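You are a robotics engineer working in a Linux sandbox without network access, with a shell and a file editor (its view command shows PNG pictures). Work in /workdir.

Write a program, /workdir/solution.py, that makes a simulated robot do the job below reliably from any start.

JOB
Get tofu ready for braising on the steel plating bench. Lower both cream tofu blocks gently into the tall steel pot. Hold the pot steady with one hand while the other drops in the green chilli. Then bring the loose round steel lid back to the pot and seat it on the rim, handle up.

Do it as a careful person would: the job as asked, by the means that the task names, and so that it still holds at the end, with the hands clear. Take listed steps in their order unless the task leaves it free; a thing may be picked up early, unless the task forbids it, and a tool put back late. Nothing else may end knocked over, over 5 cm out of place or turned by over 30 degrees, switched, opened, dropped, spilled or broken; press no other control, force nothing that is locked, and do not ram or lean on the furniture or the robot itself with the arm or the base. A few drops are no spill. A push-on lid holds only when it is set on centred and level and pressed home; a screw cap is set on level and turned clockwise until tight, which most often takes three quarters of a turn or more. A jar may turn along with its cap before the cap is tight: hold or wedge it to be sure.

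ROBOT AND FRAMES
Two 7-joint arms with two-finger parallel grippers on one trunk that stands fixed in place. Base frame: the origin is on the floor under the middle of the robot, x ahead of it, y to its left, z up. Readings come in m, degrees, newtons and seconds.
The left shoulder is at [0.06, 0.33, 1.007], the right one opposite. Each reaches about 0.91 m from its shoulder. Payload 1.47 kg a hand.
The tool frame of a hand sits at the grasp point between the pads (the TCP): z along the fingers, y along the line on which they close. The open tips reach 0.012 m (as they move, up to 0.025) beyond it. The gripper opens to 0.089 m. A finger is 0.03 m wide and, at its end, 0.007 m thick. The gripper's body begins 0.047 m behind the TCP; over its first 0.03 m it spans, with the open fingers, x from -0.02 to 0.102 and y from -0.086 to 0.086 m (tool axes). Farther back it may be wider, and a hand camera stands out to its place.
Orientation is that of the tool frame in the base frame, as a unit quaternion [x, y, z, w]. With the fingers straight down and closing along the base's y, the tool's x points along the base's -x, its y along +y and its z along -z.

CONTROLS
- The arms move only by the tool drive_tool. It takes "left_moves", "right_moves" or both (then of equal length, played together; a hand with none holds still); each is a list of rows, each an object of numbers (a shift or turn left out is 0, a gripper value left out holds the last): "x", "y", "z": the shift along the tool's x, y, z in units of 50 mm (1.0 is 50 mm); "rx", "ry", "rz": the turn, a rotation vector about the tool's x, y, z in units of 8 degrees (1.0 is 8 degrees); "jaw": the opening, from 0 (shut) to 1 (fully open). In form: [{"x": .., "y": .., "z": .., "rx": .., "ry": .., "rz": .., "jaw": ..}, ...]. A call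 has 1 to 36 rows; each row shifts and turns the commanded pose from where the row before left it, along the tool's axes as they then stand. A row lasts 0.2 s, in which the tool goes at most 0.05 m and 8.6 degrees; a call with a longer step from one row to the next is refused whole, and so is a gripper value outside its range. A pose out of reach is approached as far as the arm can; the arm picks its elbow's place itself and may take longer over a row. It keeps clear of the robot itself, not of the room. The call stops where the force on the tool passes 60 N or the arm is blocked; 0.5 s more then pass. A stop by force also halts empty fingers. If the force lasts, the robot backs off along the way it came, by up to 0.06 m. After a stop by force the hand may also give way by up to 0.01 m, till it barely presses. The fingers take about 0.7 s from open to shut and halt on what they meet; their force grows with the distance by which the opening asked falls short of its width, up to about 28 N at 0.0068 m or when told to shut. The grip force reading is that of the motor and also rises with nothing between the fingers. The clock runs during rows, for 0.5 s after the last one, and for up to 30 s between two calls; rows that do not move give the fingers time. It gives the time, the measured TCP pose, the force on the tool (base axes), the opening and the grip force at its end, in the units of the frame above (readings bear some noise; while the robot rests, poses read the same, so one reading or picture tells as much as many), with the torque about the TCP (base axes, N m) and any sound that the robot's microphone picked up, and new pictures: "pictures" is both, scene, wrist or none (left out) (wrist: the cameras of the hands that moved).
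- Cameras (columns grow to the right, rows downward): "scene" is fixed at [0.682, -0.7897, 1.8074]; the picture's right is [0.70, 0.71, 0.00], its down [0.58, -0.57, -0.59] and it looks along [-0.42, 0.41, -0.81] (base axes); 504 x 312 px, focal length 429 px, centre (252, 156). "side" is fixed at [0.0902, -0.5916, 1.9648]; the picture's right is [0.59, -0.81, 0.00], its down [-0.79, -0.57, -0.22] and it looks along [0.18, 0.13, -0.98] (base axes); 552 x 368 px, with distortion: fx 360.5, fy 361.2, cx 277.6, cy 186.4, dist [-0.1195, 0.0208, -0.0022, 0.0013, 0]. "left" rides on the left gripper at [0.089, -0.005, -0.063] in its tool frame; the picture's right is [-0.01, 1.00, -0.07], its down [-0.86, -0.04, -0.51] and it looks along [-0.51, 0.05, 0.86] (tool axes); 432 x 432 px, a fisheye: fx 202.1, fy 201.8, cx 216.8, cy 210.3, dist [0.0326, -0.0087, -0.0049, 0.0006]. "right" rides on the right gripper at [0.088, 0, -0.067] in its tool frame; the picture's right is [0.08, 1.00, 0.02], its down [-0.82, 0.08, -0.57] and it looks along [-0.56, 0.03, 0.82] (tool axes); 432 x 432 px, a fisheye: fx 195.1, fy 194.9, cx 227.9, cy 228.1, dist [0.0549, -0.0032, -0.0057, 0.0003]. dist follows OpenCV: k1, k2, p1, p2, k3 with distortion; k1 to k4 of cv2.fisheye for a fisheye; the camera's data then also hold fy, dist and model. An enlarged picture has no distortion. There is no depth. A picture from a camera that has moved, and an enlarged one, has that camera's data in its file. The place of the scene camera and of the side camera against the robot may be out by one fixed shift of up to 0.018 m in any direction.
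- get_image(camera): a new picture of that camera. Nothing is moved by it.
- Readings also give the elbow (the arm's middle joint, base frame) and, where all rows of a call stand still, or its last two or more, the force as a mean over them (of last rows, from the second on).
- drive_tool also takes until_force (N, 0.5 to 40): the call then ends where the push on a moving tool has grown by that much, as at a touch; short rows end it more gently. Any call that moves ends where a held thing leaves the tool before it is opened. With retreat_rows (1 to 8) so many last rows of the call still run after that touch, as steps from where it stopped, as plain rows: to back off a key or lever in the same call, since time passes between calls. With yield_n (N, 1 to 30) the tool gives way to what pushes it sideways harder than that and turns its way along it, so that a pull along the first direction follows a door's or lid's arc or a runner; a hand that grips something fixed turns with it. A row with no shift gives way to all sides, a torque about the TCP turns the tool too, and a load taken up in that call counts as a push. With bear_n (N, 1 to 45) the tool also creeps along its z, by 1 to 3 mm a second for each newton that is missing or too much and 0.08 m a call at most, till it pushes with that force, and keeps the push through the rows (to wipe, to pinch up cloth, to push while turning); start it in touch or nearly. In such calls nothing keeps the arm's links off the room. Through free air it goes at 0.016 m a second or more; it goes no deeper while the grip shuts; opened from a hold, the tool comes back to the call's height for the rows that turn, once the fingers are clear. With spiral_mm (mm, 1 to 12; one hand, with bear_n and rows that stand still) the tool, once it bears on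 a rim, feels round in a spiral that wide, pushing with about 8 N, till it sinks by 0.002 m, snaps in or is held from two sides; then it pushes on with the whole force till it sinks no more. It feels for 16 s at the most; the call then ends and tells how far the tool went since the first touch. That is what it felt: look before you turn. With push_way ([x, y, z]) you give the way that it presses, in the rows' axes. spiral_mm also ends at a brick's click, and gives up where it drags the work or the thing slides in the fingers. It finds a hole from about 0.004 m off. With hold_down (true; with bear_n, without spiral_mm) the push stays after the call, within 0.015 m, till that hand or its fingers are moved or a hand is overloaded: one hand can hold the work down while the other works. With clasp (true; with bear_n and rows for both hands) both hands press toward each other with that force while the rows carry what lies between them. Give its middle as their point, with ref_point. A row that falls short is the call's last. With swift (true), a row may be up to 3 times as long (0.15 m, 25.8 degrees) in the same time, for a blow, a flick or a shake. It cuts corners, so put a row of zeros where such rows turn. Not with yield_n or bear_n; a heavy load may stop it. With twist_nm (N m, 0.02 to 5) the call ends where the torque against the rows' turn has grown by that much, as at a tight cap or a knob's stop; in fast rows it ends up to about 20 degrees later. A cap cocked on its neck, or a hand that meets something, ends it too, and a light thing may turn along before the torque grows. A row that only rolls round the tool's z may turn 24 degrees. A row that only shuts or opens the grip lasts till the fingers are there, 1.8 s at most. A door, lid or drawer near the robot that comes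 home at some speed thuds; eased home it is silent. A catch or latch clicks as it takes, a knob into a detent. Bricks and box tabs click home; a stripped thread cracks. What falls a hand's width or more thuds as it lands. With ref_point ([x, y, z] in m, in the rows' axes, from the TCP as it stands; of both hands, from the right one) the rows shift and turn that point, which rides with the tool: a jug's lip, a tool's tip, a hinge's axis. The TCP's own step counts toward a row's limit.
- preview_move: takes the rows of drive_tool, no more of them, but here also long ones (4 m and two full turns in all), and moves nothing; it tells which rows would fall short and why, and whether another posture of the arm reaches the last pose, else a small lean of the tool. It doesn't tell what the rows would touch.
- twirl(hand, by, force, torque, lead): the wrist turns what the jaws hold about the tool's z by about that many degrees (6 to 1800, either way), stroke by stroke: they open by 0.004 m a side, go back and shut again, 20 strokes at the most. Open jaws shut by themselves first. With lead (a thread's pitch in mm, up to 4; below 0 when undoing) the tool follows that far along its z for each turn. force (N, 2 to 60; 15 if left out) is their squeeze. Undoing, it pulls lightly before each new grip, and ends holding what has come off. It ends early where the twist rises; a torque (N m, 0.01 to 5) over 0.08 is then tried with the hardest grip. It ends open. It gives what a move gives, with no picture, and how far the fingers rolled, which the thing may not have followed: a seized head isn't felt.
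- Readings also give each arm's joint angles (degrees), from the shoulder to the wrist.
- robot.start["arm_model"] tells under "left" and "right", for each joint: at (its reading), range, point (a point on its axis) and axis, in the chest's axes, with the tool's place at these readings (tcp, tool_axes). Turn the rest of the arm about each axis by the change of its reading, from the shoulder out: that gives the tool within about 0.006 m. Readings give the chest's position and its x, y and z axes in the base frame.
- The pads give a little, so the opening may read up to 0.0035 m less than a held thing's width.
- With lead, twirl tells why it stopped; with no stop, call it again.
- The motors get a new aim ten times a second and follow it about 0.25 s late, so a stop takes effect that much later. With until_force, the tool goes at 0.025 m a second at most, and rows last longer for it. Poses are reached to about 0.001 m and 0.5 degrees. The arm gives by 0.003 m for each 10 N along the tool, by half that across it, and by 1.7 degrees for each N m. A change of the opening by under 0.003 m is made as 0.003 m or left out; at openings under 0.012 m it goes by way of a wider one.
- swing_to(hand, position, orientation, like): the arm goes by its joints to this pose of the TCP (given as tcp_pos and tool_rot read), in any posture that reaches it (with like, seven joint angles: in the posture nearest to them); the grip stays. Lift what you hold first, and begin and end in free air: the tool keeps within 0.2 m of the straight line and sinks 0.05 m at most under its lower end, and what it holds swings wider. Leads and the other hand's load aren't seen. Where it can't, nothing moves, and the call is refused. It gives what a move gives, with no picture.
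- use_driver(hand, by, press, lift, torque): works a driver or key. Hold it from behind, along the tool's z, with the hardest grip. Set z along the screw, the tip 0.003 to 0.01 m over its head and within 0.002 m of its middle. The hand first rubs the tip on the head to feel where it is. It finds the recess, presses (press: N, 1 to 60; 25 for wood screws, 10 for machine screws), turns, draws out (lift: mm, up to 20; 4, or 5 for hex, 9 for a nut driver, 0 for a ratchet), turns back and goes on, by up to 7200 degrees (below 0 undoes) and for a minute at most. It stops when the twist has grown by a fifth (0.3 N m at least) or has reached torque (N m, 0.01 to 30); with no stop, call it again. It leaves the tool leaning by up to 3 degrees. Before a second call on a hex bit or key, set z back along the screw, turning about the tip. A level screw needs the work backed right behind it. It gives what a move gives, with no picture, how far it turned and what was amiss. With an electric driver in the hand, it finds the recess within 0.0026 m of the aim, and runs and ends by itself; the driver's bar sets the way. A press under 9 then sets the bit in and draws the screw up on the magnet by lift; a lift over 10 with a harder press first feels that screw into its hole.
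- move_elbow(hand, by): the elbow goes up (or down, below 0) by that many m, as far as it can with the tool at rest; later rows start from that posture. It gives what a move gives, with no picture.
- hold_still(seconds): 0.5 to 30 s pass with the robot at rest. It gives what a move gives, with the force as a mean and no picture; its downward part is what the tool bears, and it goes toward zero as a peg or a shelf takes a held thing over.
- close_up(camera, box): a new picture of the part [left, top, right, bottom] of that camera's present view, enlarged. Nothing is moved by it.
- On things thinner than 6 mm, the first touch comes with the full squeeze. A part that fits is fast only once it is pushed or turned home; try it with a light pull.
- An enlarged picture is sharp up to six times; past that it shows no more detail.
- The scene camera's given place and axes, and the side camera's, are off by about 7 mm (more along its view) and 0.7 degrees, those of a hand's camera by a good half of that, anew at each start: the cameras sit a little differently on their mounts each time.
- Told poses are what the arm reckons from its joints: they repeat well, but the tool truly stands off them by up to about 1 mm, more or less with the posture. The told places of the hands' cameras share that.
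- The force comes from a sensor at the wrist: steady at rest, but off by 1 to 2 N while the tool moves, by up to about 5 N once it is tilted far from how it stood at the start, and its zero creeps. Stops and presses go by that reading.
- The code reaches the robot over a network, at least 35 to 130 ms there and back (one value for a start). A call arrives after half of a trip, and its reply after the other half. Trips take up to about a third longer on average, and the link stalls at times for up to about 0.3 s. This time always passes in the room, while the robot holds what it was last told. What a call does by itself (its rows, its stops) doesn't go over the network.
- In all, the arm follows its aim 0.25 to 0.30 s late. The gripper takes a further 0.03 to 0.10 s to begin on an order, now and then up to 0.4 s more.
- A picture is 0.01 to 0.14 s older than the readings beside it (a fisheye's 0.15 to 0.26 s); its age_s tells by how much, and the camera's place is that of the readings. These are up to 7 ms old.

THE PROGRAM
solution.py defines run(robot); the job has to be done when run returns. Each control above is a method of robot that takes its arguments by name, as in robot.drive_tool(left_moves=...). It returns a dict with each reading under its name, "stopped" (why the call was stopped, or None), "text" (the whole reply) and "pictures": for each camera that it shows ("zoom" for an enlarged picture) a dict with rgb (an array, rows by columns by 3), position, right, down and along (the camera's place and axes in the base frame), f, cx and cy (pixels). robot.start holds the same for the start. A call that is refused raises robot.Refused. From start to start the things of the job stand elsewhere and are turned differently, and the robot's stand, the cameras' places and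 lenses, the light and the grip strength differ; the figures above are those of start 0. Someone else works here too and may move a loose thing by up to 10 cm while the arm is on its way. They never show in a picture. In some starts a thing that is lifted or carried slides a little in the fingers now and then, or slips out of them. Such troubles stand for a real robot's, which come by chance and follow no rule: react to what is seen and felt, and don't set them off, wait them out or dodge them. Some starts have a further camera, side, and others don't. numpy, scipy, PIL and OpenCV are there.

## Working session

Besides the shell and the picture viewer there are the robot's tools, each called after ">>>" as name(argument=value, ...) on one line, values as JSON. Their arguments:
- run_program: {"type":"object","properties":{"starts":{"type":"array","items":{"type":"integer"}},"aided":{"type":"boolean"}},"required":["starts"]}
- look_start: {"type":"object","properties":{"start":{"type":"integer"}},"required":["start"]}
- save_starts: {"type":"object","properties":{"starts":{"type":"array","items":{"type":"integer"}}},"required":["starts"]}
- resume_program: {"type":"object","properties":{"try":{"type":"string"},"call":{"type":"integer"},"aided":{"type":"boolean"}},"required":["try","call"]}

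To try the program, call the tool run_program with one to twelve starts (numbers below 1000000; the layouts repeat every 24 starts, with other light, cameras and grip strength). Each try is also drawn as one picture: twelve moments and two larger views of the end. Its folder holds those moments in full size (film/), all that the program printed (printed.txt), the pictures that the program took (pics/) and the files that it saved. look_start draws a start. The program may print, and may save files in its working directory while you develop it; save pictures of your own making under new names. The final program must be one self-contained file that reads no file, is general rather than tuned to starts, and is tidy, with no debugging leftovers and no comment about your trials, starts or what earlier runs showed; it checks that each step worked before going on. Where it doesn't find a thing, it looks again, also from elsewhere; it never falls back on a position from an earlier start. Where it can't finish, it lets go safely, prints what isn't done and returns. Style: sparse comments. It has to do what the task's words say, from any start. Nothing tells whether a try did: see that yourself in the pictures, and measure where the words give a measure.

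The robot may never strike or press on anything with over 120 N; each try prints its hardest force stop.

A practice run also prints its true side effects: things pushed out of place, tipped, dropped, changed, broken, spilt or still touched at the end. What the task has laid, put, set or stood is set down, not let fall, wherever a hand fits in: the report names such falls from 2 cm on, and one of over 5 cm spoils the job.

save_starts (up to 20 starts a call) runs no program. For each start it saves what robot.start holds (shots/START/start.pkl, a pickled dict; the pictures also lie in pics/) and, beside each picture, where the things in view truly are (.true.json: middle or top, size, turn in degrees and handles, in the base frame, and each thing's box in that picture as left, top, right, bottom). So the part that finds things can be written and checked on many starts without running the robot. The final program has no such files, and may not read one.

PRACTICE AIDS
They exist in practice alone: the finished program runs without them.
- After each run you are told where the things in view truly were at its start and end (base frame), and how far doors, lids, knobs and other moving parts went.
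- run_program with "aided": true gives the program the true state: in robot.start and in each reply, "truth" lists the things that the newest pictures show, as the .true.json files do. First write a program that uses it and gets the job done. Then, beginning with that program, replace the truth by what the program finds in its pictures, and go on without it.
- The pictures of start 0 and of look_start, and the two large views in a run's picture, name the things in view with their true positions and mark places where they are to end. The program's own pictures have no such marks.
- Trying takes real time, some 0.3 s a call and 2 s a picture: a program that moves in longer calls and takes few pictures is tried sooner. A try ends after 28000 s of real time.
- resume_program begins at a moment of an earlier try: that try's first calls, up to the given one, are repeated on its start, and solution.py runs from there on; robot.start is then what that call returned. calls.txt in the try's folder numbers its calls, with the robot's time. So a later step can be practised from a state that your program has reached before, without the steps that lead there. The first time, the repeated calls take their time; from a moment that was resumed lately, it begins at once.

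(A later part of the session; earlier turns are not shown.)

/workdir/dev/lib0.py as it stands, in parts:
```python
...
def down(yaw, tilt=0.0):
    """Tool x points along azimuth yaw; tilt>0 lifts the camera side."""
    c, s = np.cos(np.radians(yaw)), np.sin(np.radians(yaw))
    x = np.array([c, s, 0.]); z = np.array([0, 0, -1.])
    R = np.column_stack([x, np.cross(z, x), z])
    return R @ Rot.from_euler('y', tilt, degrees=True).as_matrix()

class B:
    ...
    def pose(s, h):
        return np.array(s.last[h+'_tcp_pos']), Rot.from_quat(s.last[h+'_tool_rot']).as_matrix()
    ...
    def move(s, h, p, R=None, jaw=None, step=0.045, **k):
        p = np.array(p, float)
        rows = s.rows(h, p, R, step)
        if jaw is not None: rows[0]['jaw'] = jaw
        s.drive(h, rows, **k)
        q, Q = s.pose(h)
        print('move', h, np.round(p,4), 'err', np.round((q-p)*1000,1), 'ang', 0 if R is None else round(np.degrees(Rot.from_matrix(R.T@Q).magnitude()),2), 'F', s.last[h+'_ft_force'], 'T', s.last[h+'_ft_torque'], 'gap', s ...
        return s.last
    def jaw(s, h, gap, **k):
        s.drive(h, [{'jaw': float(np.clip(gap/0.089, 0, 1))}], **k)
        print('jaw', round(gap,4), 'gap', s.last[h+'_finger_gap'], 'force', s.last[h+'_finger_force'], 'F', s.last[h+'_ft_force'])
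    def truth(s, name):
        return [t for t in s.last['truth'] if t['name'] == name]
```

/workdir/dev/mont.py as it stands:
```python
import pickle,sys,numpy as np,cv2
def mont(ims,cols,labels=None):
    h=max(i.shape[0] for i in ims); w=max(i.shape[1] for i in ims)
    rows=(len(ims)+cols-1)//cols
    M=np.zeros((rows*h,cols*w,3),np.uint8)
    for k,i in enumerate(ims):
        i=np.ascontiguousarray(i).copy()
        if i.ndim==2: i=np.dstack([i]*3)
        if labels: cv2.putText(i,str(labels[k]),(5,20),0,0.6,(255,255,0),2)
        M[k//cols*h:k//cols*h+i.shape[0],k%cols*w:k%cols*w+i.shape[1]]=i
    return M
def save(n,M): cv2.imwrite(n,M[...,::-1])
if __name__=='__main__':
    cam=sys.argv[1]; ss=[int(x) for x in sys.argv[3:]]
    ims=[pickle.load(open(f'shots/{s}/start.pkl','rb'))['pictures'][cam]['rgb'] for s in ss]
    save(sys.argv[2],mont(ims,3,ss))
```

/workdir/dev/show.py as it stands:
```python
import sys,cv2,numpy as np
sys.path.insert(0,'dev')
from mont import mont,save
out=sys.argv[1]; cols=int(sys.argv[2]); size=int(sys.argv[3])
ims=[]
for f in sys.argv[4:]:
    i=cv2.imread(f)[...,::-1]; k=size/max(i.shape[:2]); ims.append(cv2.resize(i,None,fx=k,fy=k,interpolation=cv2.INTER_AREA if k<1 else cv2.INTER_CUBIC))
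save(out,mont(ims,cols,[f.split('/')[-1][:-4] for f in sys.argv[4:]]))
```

```bash
cd /workdir; R=$(ls -d runs/* | tail -1); ls $R; cat $R/printed.txt | cut -c1-215
```

```text
calls.txt
film
film.png
front.pkl
front2.pkl
pics
printed.txt
side.pkl
solution.py
right hand would fall short: row 2 (row 2: the arm is stretched; short by 0.408 m and 0.0 degrees; no clear posture reaches the last pose from here)
jaw 0.035 gap 0.0347 force 0.0 F [-0.6, -0.6, 0.2]
jaw 0.035 gap 0.0347 force 0.0 F [-0.7, -0.6, 0.2]
jaw 0.089 gap 0.0883 force 0.1 F [-0.7, -0.7, 0.3]
move right [ 0.4769 -0.3126  1.1   ] err [-10.6   4.8  19.7] ang 73.57 F [-1.7, -0.9, -0.9] T [0.02, -0.19, 0.15] gap 0.0623 0.0 t 22.5
move right [ 0.4796 -0.3156  0.8843] err [-13.8   8.1 234.9] ang 72.97 F [-2.0, -0.1, -0.6] T [-0.04, -0.22, 0.17] gap 0.0623 0.1 t 23.5
move right [ 0.51   -0.3501  0.8457] err [-44.4  42.5 273.6] ang 72.97 F [-2.0, -0.1, -0.5] T [-0.03, -0.22, 0.17] gap 0.0623 0.0 t 24.3
jaw 0.051 gap 0.0504 force 0.0 F [-2.2, -0.2, -0.5]
jaw 0.0445 gap 0.0444 force 0.0 F [-2.1, -0.1, -0.6]
move right [ 0.51   -0.3501  0.9157] err [-44.4  42.5 203.6] ang 72.97 F [-2.0, -0.2, -0.5] T [-0.02, -0.21, 0.17] gap 0.0444 0.0 t 27.1
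[{'name': 'tofu block', 'centre': [0.524, -0.366, 0.834], 'corners': [[0.484, -0.356, 0.834], [0.529, -0.407, 0.834], [0.565, -0.375, 0.833], [0.52, -0.324, 0.834]], 'top_z': 0.848}, {'name': 'tofu block', 'centre':
move right [ 0.4987 -0.3373  0.9142] err [-33.1  29.7 205.1] ang 109.82 F [-2.1, -0.2, -0.6] T [-0.03, -0.23, 0.18] gap 0.0444 0.0 t 27.9
[{'name': 'tofu block', 'centre': [0.524, -0.366, 0.834], 'corners': [[0.484, -0.356, 0.834], [0.529, -0.407, 0.834], [0.565, -0.375, 0.833], [0.52, -0.324, 0.834]], 'top_z': 0.848}, {'name': 'tofu block', 'centre':
move right [ 0.4987 -0.3373  0.8682] err [-33.1  29.7 251.1] ang 109.82 F [-2.1, -0.3, -0.6] T [-0.01, -0.22, 0.18] gap 0.0444 0.1 t 56.0
jaw 0.062 gap 0.0616 force 0.0 F [-2.0, -0.3, -0.5]
move right [ 0.5199 -0.3614  0.9425] err [-54.3  53.8 176.8] ang 109.82 F [-2.0, -0.3, -0.7] T [-0.02, -0.21, 0.17] gap 0.0616 0.1 t 57.8
[{'name': 'tofu block', 'centre': [0.524, -0.366, 0.834], 'corners': [[0.484, -0.356, 0.834], [0.529, -0.407, 0.834], [0.565, -0.375, 0.833], [0.52, -0.324, 0.834]], 'top_z': 0.848}, {'name': 'tofu block', 'centre':
move right [ 0.524 -0.366  0.967] err [-58.4  58.4 152.3] ang 168.8 F [-2.1, -0.2, -0.7] T [-0.04, -0.23, 0.18] gap 0.0455 0.0 t 59.2
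move right [ 0.524  -0.366   0.8927] err [-58.4  58.4 226.6] ang 168.8 F [-2.0, -0.1, -0.7] T [-0.03, -0.22, 0.17] gap 0.0455 0.1 t 60.0
jaw 0.034 gap 0.0336 force 0.1 F [-2.1, -0.2, -0.5]
jaw 0.031 gap 0.0304 force 0.0 F [-2.0, -0.2, -0.6]
jaw 0.028 gap 0.0276 force 0.0 F [-2.0, -0.1, -0.6]
move right [ 0.524 -0.366  0.917] err [-58.4  58.4 202.3] ang 168.8 F [-2.1, -0.2, -0.6] T [-0.03, -0.22, 0.18] gap 0.0276 0.0 t 63.4
move right [ 0.524 -0.366  1.109] err [-58.4  58.4  10.3] ang 168.8 F [-2.0, -0.4, -0.7] T [-0.01, -0.21, 0.17] gap 0.0276 0.0 t 64.2
[{'name': 'tofu block', 'centre': [0.524, -0.366, 0.834], 'corners': [[0.484, -0.356, 0.834], [0.529, -0.407, 0.834], [0.565, -0.375, 0.833], [0.52, -0.324, 0.834]], 'top_z': 0.848}, {'name': 'tofu block', 'centre':
move right [ 0.3999 -0.4608  1.109 ] err [ 65.7 153.2  10.3] ang 123.44 F [-2.1, -0.2, -0.5] T [-0.01, -0.22, 0.18] gap 0.0276 0.2 t 65.1
move right [ 0.3999 -0.4608  0.979 ] err [ 65.7 153.2 140.3] ang 123.44 F [-2.1, -0.1, -0.7] T [-0.04, -0.23, 0.18] gap 0.0276 0.0 t 65.9
move right [ 0.3999 -0.4608  0.899 ] err [ 65.7 153.2 220.3] ang 123.44 F [-2.1, 0.0, -0.7] T [-0.05, -0.22, 0.18] gap 0.0276 0.0 t 74.3
[{'name': 'tofu block', 'centre': [0.524, -0.366, 0.834], 'corners': [[0.484, -0.356, 0.834], [0.529, -0.407, 0.834], [0.565, -0.375, 0.833], [0.52, -0.324, 0.834]], 'top_z': 0.848}, {'name': 'tofu block', 'centre':
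jaw 0.035 gap 0.0345 force 0.1 F [-2.2, -0.2, -0.8]
move right [ 0.3999 -0.4608  1.109 ] err [ 65.7 153.2  10.3] ang 123.44 F [-2.1, -0.2, -0.6] T [-0.03, -0.22, 0.18] gap 0.0345 0.0 t 76.2
[{'name': 'tofu block', 'centre': [0.524, -0.366, 0.834], 'corners': [[0.484, -0.356, 0.834], [0.529, -0.407, 0.834], [0.565, -0.375, 0.833], [0.52, -0.324, 0.834]], 'top_z': 0.848}, {'name': 'tofu block', 'centre':
```

```bash
cd /workdir
cat > dev/outline.py <<'E'
import pickle,numpy as np,cv2,sys
sys.path.insert(0,'dev')
from mont import mont,save
ims=[]
for n,ax in (('side',0),('front',1),('front2',1)):
    c,(p,R)=pickle.load(open(f'runs/007_start0/{n}.pkl','rb'))
    s=0.0005
    a=np.arange(-0.11,0.13,s); z=np.arange(-0.22,0.05,s)
    A,Z=np.meshgrid(a,z); P=p+A[...,None]*R[:,ax]+Z[...,None]*R[:,2]-c['position']
    u=c['f']*(P@c['right'])/(P@c['along'])+c['cx']; v=c['f']*(P@c['down'])/(P@c['along'])+c['cy']
    im=cv2.remap(c['rgb'],u.astype('f4'),v.astype('f4'),cv2.INTER_CUBIC)
    im=(255*(im/255.)**0.6).astype('u1')
    for g in np.arange(-0.1,0.121,0.02): cv2.line(im,(int((g+0.11)/s),0),(int((g+0.11)/s),im.shape[0]),(255,0,0) if abs(g)<1e-6 else (0,160,255),1)
    for g in np.arange(-0.22,0.05,0.02): cv2.line(im,(0,int((g+0.22)/s)),(im.shape[1],int((g+0.22)/s)),(255,0,0) if abs(g)<1e-6 else (0,160,255),1)
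    ims.append(im)
ims.append(cv2.imread('runs/007_start0/film/'+sorted(__import__('os').listdir('runs/007_start0/film'))[-1])[...,::-1][:540,:480])
save('v/a.png',mont(ims,4))
E
python3 dev/outline.py
```

```text
(no output)
```

View /workdir/v/a.png

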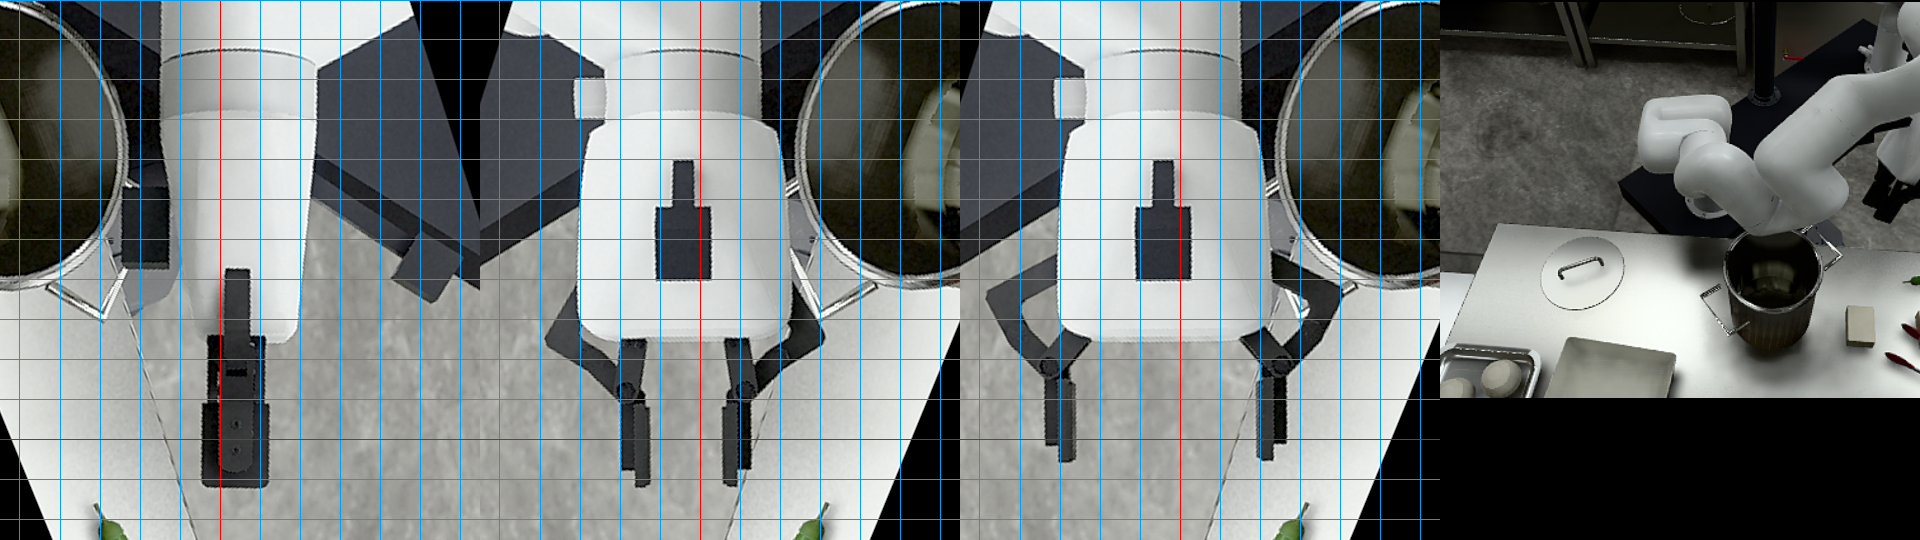

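```bash
cd /workdir
cat > dev/kin0.py <<'E'
def turn(axis, angle):
    x, y, z = axis
    K = np.array([[0, -z, y], [z, 0, -x], [-y, x, 0]])
    return np.eye(3) + np.sin(angle) * K + (1 - np.cos(angle)) * (K @ K)

class Chain:
    def __init__(s, start, hand):
        m = start['arm_model'][hand]; c = np.array(start['chest position'])
        s.at = np.radians(m['at']); s.lo, s.hi = np.radians(m['range']).T
        s.point = np.array(m['point']) + c; s.axis = np.array(m['axis']); s.axis /= np.linalg.norm(s.axis, axis=1)[:, None]
        s.tcp = np.array(m['tcp']) + c; s.R = Rot.from_matrix(np.array(m['tool_axes']).T).as_matrix()
    def fk(s, q):
        R, t = np.eye(3), np.zeros(3); P, A = [], []
        for p, a, d in zip(s.point, s.axis, q - s.at):
            P.append(R @ p + t); A.append(R @ a)
            Q = turn(a, d); t = t + R @ (p - Q @ p); R = R @ Q
        return R @ s.tcp + t, R @ s.R, np.array(P), np.array(A)
    def ik(s, p, R, q, bias=0.3, n=60):
        q = q.copy()
        for i in range(n):
            t, Q, P, A = s.fk(q)
            e = np.r_[p - t, 0.25 * Rot.from_matrix(R @ Q.T).as_rotvec()]
            J = np.vstack([np.cross(A, t - P).T, 0.25 * A.T])
            Ji = J.T @ np.linalg.inv(J @ J.T + 1e-4 * np.eye(6))
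            pull = np.zeros(7); pull[2] = -q[2] * bias * (i < n - 15)
            dq = Ji @ e + (np.eye(7) - Ji @ J) @ pull
            q = np.clip(q + dq * min(1, 0.4 / max(np.abs(dq).max(), 1e-9)), s.lo + 0.05, s.hi - 0.05)
        return q, np.linalg.norm(e)
    def natural(s, p, R):
        best = None
        d = p - s.point[0]; az = np.arctan2(d[1], d[0]) * s.axis[0][2]
        for j7 in (-2.2, 0, 2.2):
            q, e = s.ik(p, R, np.array([az, 0, 0, 1.6, 0, 1.5, j7]))
            c = e * 1000 + abs(q[2]) + 0.3 * abs(q[6]) + 0.3 * abs(q[4])
            if best is None or c < best[0]: best = (c, q, e)
        return best[1:]
E
cat > dev/t_kin.py <<'E'
exec(open('dev/lib0.py').read()); exec(open('dev/kin0.py').read())
d=pickle.load(open('shots/0/start.pkl','rb'))
np.set_printoptions(precision=3,suppress=True)
for h in ('right','left'):
    c=Chain(d,h)
    print(h,c.fk(np.zeros(7))[:2]); print(c.fk(np.zeros(7))[2]-c.point[0]); print(c.fk(np.zeros(7))[3])
c=Chain(d,'right')
print(c.fk(np.radians([43.7,-40.7,-58.7,142.4,-37.2,66.6,-122.4]))[0],'vs [0.3857, -0.4601, 0.9221]')
for p,y,t in [([0.524,-0.366,0.85],-49,50),([0.524,-0.366,0.85],-49,-40),([0.524,-0.366,0.85],131,0),([0.524,-0.366,0.85],180,0),([0.385,-0.459,0.9],-7,10),([0.385,-0.459,0.9],173,10),([-0.066,-0.524,0.86],0,0),([0.797,-0.091,0.85],45,30)]:
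    q,e=c.natural(np.array(p),down(y,t)); print(p,y,t,np.degrees(q).round(0),round(e,4), c.fk(q)[2][3])
E
python3 dev/t_kin.py; head -12 runs/007_start0/calls.txt
```

```text
right (array([-0.041, -0.33 ,  1.889]), array([[-1., -0., -0.],
       [ 0., -1., -0.],
       [-0., -0.,  1.]]))
[[ 0.     0.     0.   ]
 [-0.     0.     0.   ]
 [-0.     0.     0.293]
 [ 0.052  0.     0.293]
 [-0.025  0.     0.636]
 [-0.025  0.     0.636]
 [-0.101 -0.     0.733]]
[[ 0.  0.  1.]
 [ 0.  1.  0.]
 [-0. -0.  1.]
 [ 0.  1.  0.]
 [-0. -0.  1.]
 [ 0.  1.  0.]
 [-0. -0.  1.]]
left (array([-0.041,  0.33 ,  1.889]), array([[-1., -0.,  0.],
       [ 0., -1., -0.],
       [ 0., -0.,  1.]]))
[[ 0.     0.     0.   ]
 [-0.     0.     0.   ]
 [-0.    -0.     0.293]
 [ 0.053 -0.     0.293]
 [-0.025  0.     0.635]
 [-0.025  0.     0.635]
 [-0.101 -0.     0.732]]
[[ 0.  0. -1.]
 [-0.  1.  0.]
 [ 0.  0. -1.]
 [-0.  1. -0.]
 [-0.  0. -1.]
 [ 0.  1.  0.]
 [-0.  0. -1.]]
[ 0.386 -0.46   0.922] vs [0.3857, -0.4601, 0.9221]
[0.524, -0.366, 0.85] -49 50 [  8.   4.   0. 143. -90.  40. 135.] 0.0 [ 0.133 -0.32   1.295]
[0.524, -0.366, 0.85] -49 -40 [-15.  33.  -0.  93.  21.  89.  27.] 0.0 [ 0.258 -0.384  1.223]
[0.524, -0.366, 0.85] 131 0 [  -4.    8.   -0.  127.    0.   44. -135.] 0.0 [ 0.155 -0.337  1.289]
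[0.524, -0.366, 0.85] 180 0 [  0.   9.  -5. 127.   1.  44. 172.] 0.0116 [ 0.155 -0.334  1.289]
[0.385, -0.459, 0.9] -7 10 [-23. -25.  -0. 156.   4.  40. -19.] 0.0 [-0.011 -0.3    1.294]
[0.385, -0.459, 0.9] 173 10 [-20. -11.   0. 138.  -3.  62. 168.] 0.0 [ 0.058 -0.329  1.304]
[-0.066, -0.524, 0.86] 0 0 [-123.  -43.    0.  171.    0.   52. -123.] 0.0 [ 0.149 -0.194  1.256]
[0.797, -0.091, 0.85] 45 30 [ 15.  53.   0.  67.  25.  36. -47.] 0.0 [ 0.316 -0.26   1.143]
1 0.1 s preview_move
2 3.8 s swing_to
3 5.0 s drive_tool
4 6.1 s hold_still
5 6.2 s close_up
6 8.8 s swing_to
7 9.6 s drive_tool
8 10.7 s hold_still
9 10.8 s close_up
10 11.6 s swing_to
11 12.8 s drive_tool
12 13.9 s hold_still
```

```bash
cd /workdir; python3 - <<'E'
s=open('dev/lib0.py').read()
s=s.replace("""'T', s.last[h+'_ft_torque'], 'gap', s.last[h+'_finger_gap'], s.last[h+'_finger_force'], 't', s.last['clock'])""","""'gap', s.last[h+'_finger_gap'], s.last[h+'_finger_force'], 'q', [int(x) for x in s.last[h+'_joint angles']])""")
s=s.replace("    def truth(s, name):","""    def swing(s, h, p, R):
        q, e = Chain(s.r.start, h).natural(np.array(p), R)
        s.last = s.r.swing_to(hand=h, position=list(map(float,p)), orientation=list(map(float,Rot.from_matrix(R).as_quat())), like=list(map(float,np.degrees(q))))
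        print('swing', np.degrees(q).round(0), round(e,4), s.last[h+'_joint angles'], s.last['clock'])
    def tofu(s):
        print('TOFU', [(t['centre'], t.get('top_z')) for t in s.truth('tofu block')])
    def truth(s, name):""")
open('dev/lib0.py','w').write(s)
E
cat > dev/e4.py <<'E'
def axes(t):
    c = np.array(t['corners']); a = c[1]-c[0]; e = c[2]-c[1]
    if np.linalg.norm(a) < np.linalg.norm(e): a, e = e, a
    yaw = np.degrees(np.arctan2(a[1], a[0]))
    return yaw+180 if np.cos(np.radians(yaw+45)) < 0 else yaw
def run(robot):
    b = B(robot); h='right'
    pot = b.truth('soup pot')[0]; tofus = sorted(b.truth('tofu block'), key=lambda t: np.linalg.norm(np.array(t['centre'])-pot['centre']))
    chilli = b.truth('chilli')[0]; lid = b.truth('pot lid')[0]
    pc = np.array(pot['centre']); rim = pot['foot_top_z'][1]; bench = pot['foot_top_z'][0]
    t = tofus[0]; yaw = axes(t); ctr = np.array(t['centre']); u = down(yaw)[:,0]
    R = down(yaw, 50)
    g = ctr - 0.012*u + [0,0,0.004]
    tcp = g - 0.012*R[:,2]
    b.swing(h, [tcp[0]-0.05*u[0], tcp[1]-0.05*u[1], 1.1], R); b.jaw(h,0.062)
    b.move(h, tcp-0.06*R[:,2], R, pictures='both')
    b.move(h, tcp, R, step=0.01, until_force=5, pictures='both')
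    b.jaw(h, 0.051); b.jaw(h, 0.0445)
    b.move(h, tcp+[0,0,0.07], R, step=0.02, pictures='wrist'); b.tofu()
    R2 = down(yaw, -40)
    spot = ctr - 0.05*u; spot[2] = bench+0.034
    rel = R.T@(ctr-tcp); tcp2 = spot - R2@rel
    b.move(h, tcp2+[0,0,0.04], R2, pictures='both'); b.tofu()
    b.move(h, tcp2+[0,0,-0.006], R2, step=0.002, until_force=1.5, pictures='wrist')
    b.jaw(h, 0.062)
    b.move(h, tcp2-0.05*R2[:,2]+[0,0,0.03], R2, step=0.02, pictures='both'); b.tofu()
    t = min(b.truth('tofu block'), key=lambda t: np.linalg.norm(t['centre']-spot)); ctr = np.array(t['centre']); print(t)
    R3 = down(yaw+90, 10)
    top = bench+0.068; tip = np.array([ctr[0],ctr[1],top-0.018]); tcp = tip-0.0237*R3[:,2]
    b.move(h, tcp+[0,0,0.08], R3, jaw=0.045/0.089, pictures='both')
    b.move(h, tcp, R3, step=0.01, until_force=3, pictures='wrist')
    for gap in (0.034,0.031,0.028): b.jaw(h,gap)
    b.move(h, tcp+[0,0,0.03], R3, step=0.01)
    b.move(h, [tcp[0],tcp[1],rim+0.11], R3, pictures='both'); b.tofu()
    R4 = down(pot['yaw']-90, 10); p = pc+0.025*down(pot['yaw']-90)[:,0]
    b.move(h, [p[0],p[1],rim+0.11], R4, pictures='wrist')
    b.move(h, [p[0],p[1],rim-0.02], R4, step=0.02)
    b.move(h, [p[0],p[1],rim-0.11], R4, step=0.003, until_force=1.5, pictures='both')
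    b.tofu(); print('depth', rim-b.pose(h)[0][2])
    b.jaw(h,0.034)
    b.move(h, [p[0],p[1],rim+0.11], R4, step=0.02, pictures='both'); b.tofu()
    # chilli: full squeeze
    c = np.array(chilli['centre']); R = down(chilli['yaw']+180)
    b.move(h, [c[0],c[1],1.1], R, jaw=0.045/0.089)
    b.move(h, [c[0],c[1],bench+0.0275], R, step=0.03, pictures='wrist')
    for gap in (0.024,0.021,0.018,0.015,0.012,0): b.jaw(h,gap)
    b.jaw(h,0.07)
    # tofu 2: by its length, squeezed in steps, lifted
    t = tofus[1]; yaw = axes(t); ctr = np.array(t['centre']); R = down(yaw+90)
    b.move(h, [c[0],c[1],0.95], None, jaw=0.082/0.089)
    tcp = ctr+0.010*R[:,0]+[0,0,0.008]
    b.move(h, tcp+[0,0,0.07], R, pictures='wrist')
    b.move(h, tcp, R, step=0.01, until_force=4, pictures='wrist')
    for gap in (0.072,0.069,0.066,0.063): b.jaw(h,gap)
    b.move(h, tcp+[0,0,0.06], R, step=0.01, pictures='both'); b.tofu(); print(b.truth('tongs'))
    for gap in (0.060,0.057,0.054,0.051): b.jaw(h,gap)
    b.move(h, tcp+[-0.05,0.05,0.06], R, step=0.01)
    b.jaw(h,0.085)
    b.move(h, tcp+[0,0,0.2], R, pictures='both'); b.tofu()
E
cat dev/lib0.py dev/kin0.py dev/e4.py > solution.py
```

```text
(no output)
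```

>>> run_program(starts=[0], aided=true)

```text
start 0: the program ran to its end; ended at 83 s after 47 calls; force stops 0; side effects: none; picture: runs/008_start0/film.png
truly, at the start (base frame, m): tofu block middle [0.524, -0.366, 0.834]; soup pot middle [0.385, -0.459, 0.909], turned 83.0 degrees; tofu block middle [0.623, -0.277, 0.834]; chilli middle [0.562, -0.183, 0.829], turned -128.0 degrees; pot lid middle [0.065, -0.669, 0.839], turned -112.0 degrees
truly, at the end (base frame, m): tofu block middle [0.414, -0.463, 0.859]; soup pot middle [0.389, -0.497, 0.909], turned 63.0 degrees; tofu block middle [0.622, -0.277, 0.834]; chilli middle [0.577, -0.195, 0.827], turned -124.0 degrees; pot lid middle [0.065, -0.669, 0.839], turned -112.0 degrees; tongs middle [0.716, -0.328, 0.834], turned -169.0 degrees; induction plate heat dial middle [0.636, -0.492, 0.855], turned to 210.0 degrees (shut 210.0, open 0.0); sizzle board middle [0.927, -0.18, 0.927], turned 152.0 degrees; sizzle board middle [0.926, -0.179, 0.903], turned 151.0 degrees; sizzle board middle [0.926, -0.18, 0.879], turned 151.0 degrees; side plate middle [0.772, 0.0, 0.854], turned 111.0 degrees; sizzle board middle [0.925, -0.18, 0.855], turned 151.0 degrees; side plate middle [0.772, 0.0, 0.843], turned -107.0 degrees; side plate middle [0.773, -0.001, 0.832], turned 106.0 degrees; sizzle board middle [0.926, -0.179, 0.831], turned 151.0 degrees; sizzle plate middle [0.825, -0.587, 0.902], turned 131.0 degrees
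truly, parts that move: induction plate heat dial turns from 210 (shut) to 0 (open) degrees: 210 at the start, 210 to 210 on the way, 210 at the end
[0.623, -0.277, 0.834], 0.849)]
move right [ 0.562 -0.183  1.1  ] err [-0.6 -1.3 -0.8] ang 0.24 F [0.0, -0.3, 0.1] gap 0.0449 0.0 q [16, 9, 0, 83, 0, 86, -36]
move right [ 0.562  -0.183   0.8465] err [-0.5 -0.8  0.5] ang 0.33 F [-0.1, 0.1, 0.6] gap 0.0449 0.0 q [16, 18, 0, 114, 0, 47, -36]
jaw 0.024 gap 0.0239 force 0.1 F [-0.2, -0.6, 0.3]
jaw 0.021 gap 0.0207 force 0.0 F [-0.2, -0.4, 0.1]
jaw 0.018 gap 0.0179 force 0.1 F [-0.1, -0.3, 0.2]
jaw 0.015 gap 0.0163 force 3.3 F [-0.2, -0.5, 0.1]
jaw 0.012 gap 0.0161 force 13.3 F [-0.2, -0.4, 0.2]
jaw 0 gap 0.0156 force 28.0 F [-0.3, -0.3, 0.3]
jaw 0.07 gap 0.0699 force 0.0 F [-0.2, -0.2, 0.2]
move right [ 0.562 -0.183  0.95 ] err [ 0.   0.3 -0.4] ang 0 F [-0.3, 0.4, -0.2] gap 0.0821 0.0 q [15, 11, 0, 106, 0, 62, -35]
move right [ 0.6302 -0.2701  0.912 ] err [-0.8  0.3  1.5] ang 0.16 F [-0.1, 0.1, 0.1] gap 0.0821 0.0 q [9, 22, -3, 96, 1, 61, -38]
  STOPPED stopped in row 8 (right hand): the force on the tool changed by as much as was asked; the commanded pose now lies on the row's line, as far along as the tool got
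move right [ 0.6302 -0.2701  0.842 ] err [ 0.2  0.4 14.8] ang 0.16 F [-1.2, -0.1, 1.8] gap 0.0821 0.3 q [10, 26, -5, 100, 3, 53, -39]
jaw 0.072 gap 0.0729 force 1.9 F [-0.4, -1.4, 4.1]
jaw 0.069 gap 0.0697 force 2.2 F [1.1, -0.9, 4.9]
jaw 0.066 gap 0.0667 force 3.7 F [1.4, -0.9, 5.8]
jaw 0.063 gap 0.0639 force 4.4 F [-0.4, -1.5, 8.0]
  STOPPED stopped in row 4 (right hand): the held thing left the tool; the commanded pose is now the measured one
move right [ 0.6302 -0.2701  0.902 ] err [ -2.    1.2 -10. ] ang 0.58 F [-0.1, 0.2, 0.1] gap 0.0623 0.1 q [10, 23, -5, 98, 2, 58, -39]
TOFU [([0.414, -0.463, 0.859], 0.893), ([0.622, -0.277, 0.834], 0.849)]
[{'name': 'tongs', 'centre': [0.716, -0.328, 0.834], 'size': [0.269, 0.045, 0.03], 'yaw': -169.0, 'tilt': 0, 'foot_top_z': [0.819, 0.849], 'handles': [[0.744, -0.307, 0.834]]}]
jaw 0.06 gap 0.0596 force 0.2 F [-0.1, 0.0, -0.2]
jaw 0.057 gap 0.0564 force 0.0 F [0.0, 0.0, -0.1]
jaw 0.054 gap 0.0536 force 0.1 F [-0.1, 0.1, -0.2]
jaw 0.051 gap 0.0504 force 0.1 F [-0.1, 0.0, -0.2]
move right [ 0.5802 -0.2201  0.902 ] err [-0.7  0.1  0.6] ang 0.19 F [0.0, -0.2, 0.2] gap 0.0504 0.0 q [15, 15, -3, 108, 0, 56, -32]
jaw 0.085 gap 0.0844 force 0.1 F [-0.1, -0.3, 0.3]
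move right [ 0.6302 -0.2701  1.042 ] err [ 0.8  0.1 -0.5] ang 0.28 F [0.1, -0.2, -0.3] gap 0.0844 0.0 q [10, 19, -5, 79, 1, 81, -38]
TOFU [([0.414, -0.463, 0.859], 0.893), ([0.622, -0.277, 0.834], 0.849)]
```

```bash
cd /workdir; R=$(ls -d runs/* | tail -1); cat $R/printed.txt | sed 's/move right //' | cut -c1-170
```

```text
swing [ 24. -28.   0. 135. -53.  66.  93.] 0.0 [24.4, -27.9, 0.0, 135.4, -53.5, 65.8, 93.0] 5.3
jaw 0.062 gap 0.0621 force 0.0 F [-2.9, -0.3, -0.7]
[ 0.4796 -0.3156  0.8843] err [-0.1  0.8  0.4] ang 0.3 F [-2.7, -0.4, -0.9] gap 0.0621 0.0 q [17, -6, 1, 149, -76, 46, 129]
[ 0.51   -0.3501  0.8457] err [-1.  -1.2 -0.9] ang 0.16 F [-2.8, -0.6, -0.4] gap 0.0621 0.2 q [13, 3, -2, 145, -89, 41, 136]
jaw 0.051 gap 0.0508 force 0.1 F [-3.0, -0.3, -0.5]
jaw 0.0445 gap 0.0444 force 3.2 F [-2.8, 0.0, 0.5]
[ 0.51   -0.3501  0.9157] err [ 0.7 -1.2 -0.6] ang 0.17 F [-2.8, -0.2, -5.3] gap 0.0439 2.7 q [13, -8, -2, 145, -77, 42, 120]
TOFU [([0.526, -0.367, 0.902], 0.918), ([0.623, -0.277, 0.834], 0.849)]
[ 0.4987 -0.3373  0.9142] err [0.4 0.8 0.9] ang 0.32 F [2.9, -0.1, -0.6] gap 0.0444 3.2 q [6, 24, -23, 97, 28, 96, 24]
TOFU [([0.491, -0.326, 0.892], 0.928), ([0.623, -0.277, 0.834], 0.849)]
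  STOPPED stopped in row 22 (right hand): the force on the tool changed by as much as was asked; the commanded pose now lies on the row's line, as far along as the tool g
[ 0.4987 -0.3373  0.8682] err [ 0.4 -0.2  7.5] ang 0.36 F [2.6, 0.0, 1.0] gap 0.0444 3.5 q [6, 27, -22, 99, 29, 91, 22]
jaw 0.062 gap 0.0623 force 0.1 F [2.6, 0.1, 0.6]
[ 0.5199 -0.3614  0.9425] err [-0.6 -0.7 -0.5] ang 0.28 F [2.4, 0.1, 0.7] gap 0.0623 0.0 q [2, 28, -22, 87, 28, 103, 24]
TOFU [([0.49, -0.327, 0.853], 0.887), ([0.623, -0.277, 0.834], 0.849)]
{'name': 'tofu block', 'centre': [0.49, -0.327, 0.853], 'corners': [[0.463, -0.332, 0.835], [0.482, -0.353, 0.869], [0.517, -0.321, 0.871], [0.498, -0.3, 0.835]], 'top_z'
[ 0.4869 -0.3297  0.9723] err [-0.   1.   0.2] ang 0.3 F [-0.3, -0.5, 0.9] gap 0.0453 0.0 q [13, -13, -14, 132, 3, 53, -45]
[ 0.4869 -0.3297  0.8923] err [ 0.3 -0.4 -0.7] ang 0.34 F [-0.6, -0.1, 0.7] gap 0.0455 0.1 q [13, -7, -16, 140, 8, 39, -49]
jaw 0.034 gap 0.0345 force 0.0 F [-0.5, -0.1, 0.9]
jaw 0.031 gap 0.0304 force 0.0 F [-0.5, -0.3, 0.7]
jaw 0.028 gap 0.0281 force 2.1 F [-0.4, -0.3, 1.0]
[ 0.4869 -0.3297  0.9223] err [ 0.6 -0.2  0.7] ang 0.4 F [-0.3, -0.2, -0.6] gap 0.0281 1.9 q [12, -10, -15, 137, 5, 45, -47]
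[ 0.4869 -0.3297  1.109 ] err [-0.  -0.9 -0.4] ang 0.31 F [-0.1, -0.3, -1.2] gap 0.0281 1.4 q [12, -16, -13, 111, 3, 76, -43]
TOFU [([0.489, -0.327, 1.069], 1.104), ([0.623, -0.277, 0.834], 0.849)]
[ 0.4098 -0.462   1.109 ] err [-0.6 -0.2 -0.1] ang 0.37 F [-1.2, -0.2, -0.8] gap 0.0281 1.1 q [-1, -29, -15, 122, -5, 75, -8]
[ 0.4098 -0.462   0.979 ] err [ 1.  -0.8  1.7] ang 0.29 F [-0.2, -1.7, 3.4] gap 0.0281 1.0 q [-2, -27, -17, 142, -7, 54, -7]
  STOPPED stopped in row 1 (right hand): the force on the tool changed by as much as was asked; the commanded pose now lies on the row's line, as far along as the tool go
[ 0.4098 -0.462   0.889 ] err [ 0.4 -1.  91.4] ang 0.29 F [-1.1, -1.1, 0.7] gap 0.0281 1.0 q [-2, -27, -17, 142, -7, 54, -7]
TOFU [([0.413, -0.463, 0.938], 0.974), ([0.623, -0.277, 0.834], 0.849)]
depth 0.01859999999999995
jaw 0.034 gap 0.0336 force 0.1 F [-1.3, -2.1, 2.3]
[ 0.4098 -0.462   1.109 ] err [-0.1  1.2 -0.8] ang 0.23 F [-0.6, 0.3, 0.1] gap 0.034 0.0 q [-2, -29, -14, 122, -6, 75, -7]
TOFU [([0.414, -0.463, 0.859], 0.893), ([0.623, -0.277, 0.834], 0.849)]
[ 0.562 -0.183  1.1  ] err [-0.6 -1.3 -0.8] ang 0.24 F [0.0, -0.3, 0.1] gap 0.0449 0.0 q [16, 9, 0, 83, 0, 86, -36]
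[ 0.562  -0.183   0.8465] err [-0.5 -0.8  0.5] ang 0.33 F [-0.1, 0.1, 0.6] gap 0.0449 0.0 q [16, 18, 0, 114, 0, 47, -36]
jaw 0.024 gap 0.0239 force 0.1 F [-0.2, -0.6, 0.3]
jaw 0.021 gap 0.0207 force 0.0 F [-0.2, -0.4, 0.1]
jaw 0.018 gap 0.0179 force 0.1 F [-0.1, -0.3, 0.2]
jaw 0.015 gap 0.0163 force 3.3 F [-0.2, -0.5, 0.1]
jaw 0.012 gap 0.0161 force 13.3 F [-0.2, -0.4, 0.2]
jaw 0 gap 0.0156 force 28.0 F [-0.3, -0.3, 0.3]
jaw 0.07 gap 0.0699 force 0.0 F [-0.2, -0.2, 0.2]
[ 0.562 -0.183  0.95 ] err [ 0.   0.3 -0.4] ang 0 F [-0.3, 0.4, -0.2] gap 0.0821 0.0 q [15, 11, 0, 106, 0, 62, -35]
[ 0.6302 -0.2701  0.912 ] err [-0.8  0.3  1.5] ang 0.16 F [-0.1, 0.1, 0.1] gap 0.0821 0.0 q [9, 22, -3, 96, 1, 61, -38]
  STOPPED stopped in row 8 (right hand): the force on the tool changed by as much as was asked; the commanded pose now lies on the row's line, as far along as the tool go
[ 0.6302 -0.2701  0.842 ] err [ 0.2  0.4 14.8] ang 0.16 F [-1.2, -0.1, 1.8] gap 0.0821 0.3 q [10, 26, -5, 100, 3, 53, -39]
jaw 0.072 gap 0.0729 force 1.9 F [-0.4, -1.4, 4.1]
jaw 0.069 gap 0.0697 force 2.2 F [1.1, -0.9, 4.9]
jaw 0.066 gap 0.0667 force 3.7 F [1.4, -0.9, 5.8]
jaw 0.063 gap 0.0639 force 4.4 F [-0.4, -1.5, 8.0]
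  STOPPED stopped in row 4 (right hand): the held thing left the tool; the commanded pose is now the measured one
[ 0.6302 -0.2701  0.902 ] err [ -2.    1.2 -10. ] ang 0.58 F [-0.1, 0.2, 0.1] gap 0.0623 0.1 q [10, 23, -5, 98, 2, 58, -39]
TOFU [([0.414, -0.463, 0.859], 0.893), ([0.622, -0.277, 0.834], 0.849)]
[{'name': 'tongs', 'centre': [0.716, -0.328, 0.834], 'size': [0.269, 0.045, 0.03], 'yaw': -169.0, 'tilt': 0, 'foot_top_z': [0.819, 0.849], 'handles': [[0.744, -0.307, 0.8
jaw 0.06 gap 0.0596 force 0.2 F [-0.1, 0.0, -0.2]
jaw 0.057 gap 0.0564 force 0.0 F [0.0, 0.0, -0.1]
jaw 0.054 gap 0.0536 force 0.1 F [-0.1, 0.1, -0.2]
jaw 0.051 gap 0.0504 force 0.1 F [-0.1, 0.0, -0.2]
[ 0.5802 -0.2201  0.902 ] err [-0.7  0.1  0.6] ang 0.19 F [0.0, -0.2, 0.2] gap 0.0504 0.0 q [15, 15, -3, 108, 0, 56, -32]
jaw 0.085 gap 0.0844 force 0.1 F [-0.1, -0.3, 0.3]
[ 0.6302 -0.2701  1.042 ] err [ 0.8  0.1 -0.5] ang 0.28 F [0.1, -0.2, -0.3] gap 0.0844 0.0 q [10, 19, -5, 79, 1, 81, -38]
TOFU [([0.414, -0.463, 0.859], 0.893), ([0.622, -0.277, 0.834], 0.849)]
```

```bash
cd /workdir
R=runs/008_start0; ls $R/pics | grep png | tr '\n' ' '; F=($(ls $R/pics/*_right.png)); S=($(ls $R/pics/*_scene.png)); python3 dev/show.py v/a.png 4 400 ${S[1]} ${S[2]} ${S[3]} ${S[4]} ${F[-4]} ${F[-3]} ${F[-2]} ${F[-1]}
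```

```text
000_left.png 000_right.png 000_scene.png 000_side.png 004_right.png 004_scene.png 005_right.png 005_scene.png 008_right.png 009_right.png 009_scene.png 010_right.png 013_right.png 013_scene.png 014_right.png 014_scene.png 015_right.png 021_right.png 021_scene.png 022_right.png 024_right.png 024_scene.png 026_right.png 026_scene.png 028_right.png 039_right.png 041_right.png 047_right.png 047_scene.png 055_right.png 055_scene.png 
```

View /workdir/v/a.png

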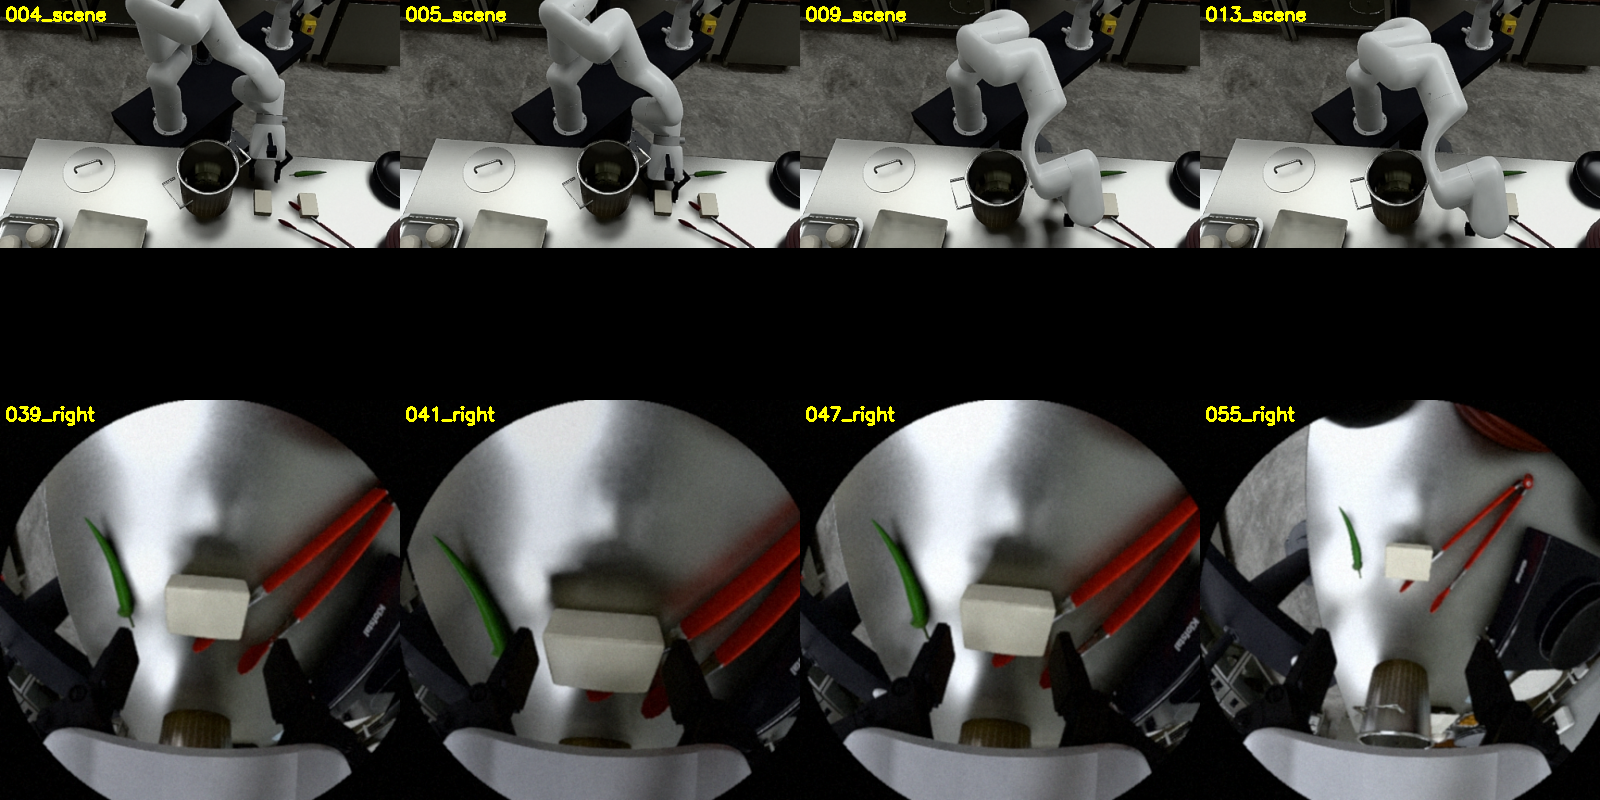

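```bash
cd /workdir; cat > dev/e5.py <<'E'
def run(robot):
    b = B(robot); T = robot.start['truth']
    pot = b.truth('soup pot')[0]; pc = np.array(pot['centre']); bench = pot['foot_top_z'][0]
    h = 'left' if pc[1] > 0 else 'right'; far = 'right' if h == 'left' else 'left'; sg = 1 if h == 'left' else -1
    S = np.array([0.06, 0.33*sg, 1.007]); ch = Chain(robot.start, h)
    data = dict(start=robot.start, hand=h, views=[], truth=T)
    b.swing(far, [0.33, -0.33*sg, 1.25], down(-10*sg))
    cmd = [None]
    def snap(tag, zoom=None):
        b.last = robot.hold_still(seconds=0.5)
        r = robot.get_image(camera=h)
        data['views'].append(dict(tag=tag, pic=r['pictures'][h], pose=b.pose(h), truth=r.get('truth'), gap=b.last[h+'_finger_gap']))
        if zoom:
            r = robot.close_up(camera=h, box=zoom)
            data['views'].append(dict(tag=tag+'_zoom', pic=r['pictures']['zoom'], pose=b.pose(h), truth=r.get('truth')))
    def look(tag, cam, yaw, tilt, zoom=None):
        R = down(yaw, tilt); p = np.array(cam) - R @ [0.088, 0, -0.065]
        q, e = ch.natural(p, R)
        if e > 1e-3: print('unreachable', tag); return
        try: b.swing(h, p, R)
        except robot.Refused as x: print('refused', tag, x); return
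        snap(tag, zoom)
    az = np.degrees(np.arctan2(*(pc-S)[1::-1]))
    mid = S + (pc-S)*np.array([1,1,0]); 
    for k,(dy, tilt, z) in enumerate([(0, 25, 0.47), (70, 5, 0.45), (140, 30, 0.45), (-70, 5, 0.45), (-140, 30, 0.45)]):
        u = down(az+dy)[:,0]
        look('survey%d'%k, [pc[0]+0.11*u[0], pc[1]+0.11*u[1], bench+z], az+dy, tilt)
    def azim(c): return np.degrees(np.arctan2(*(np.array(c)-S)[1::-1]))
    for k,t in enumerate(b.__class__(robot).truth('tofu block')+[x for x in T if x['name'] in ('chilli','pot lid')]):
        c = np.array(t['centre']); a = azim(c)
        for j,(dy,tilt) in enumerate([(50,20),(-50,20)]):
            u = down(a+dy)[:,0]
            look('%s%d_%d'%(t['name'].split()[-1] if 'lid' in t['name'] else t['name'].split()[0],k,j), [c[0]+0.05*u[0], c[1]+0.05*u[1], bench+0.33], a+dy, tilt, zoom=[126,120,306,300] if j==0 else None)
    pickle.dump(data, open('data.pkl','wb'))
E
cat dev/lib0.py dev/kin0.py dev/e5.py > solution.py
```

```text
(no output)
```

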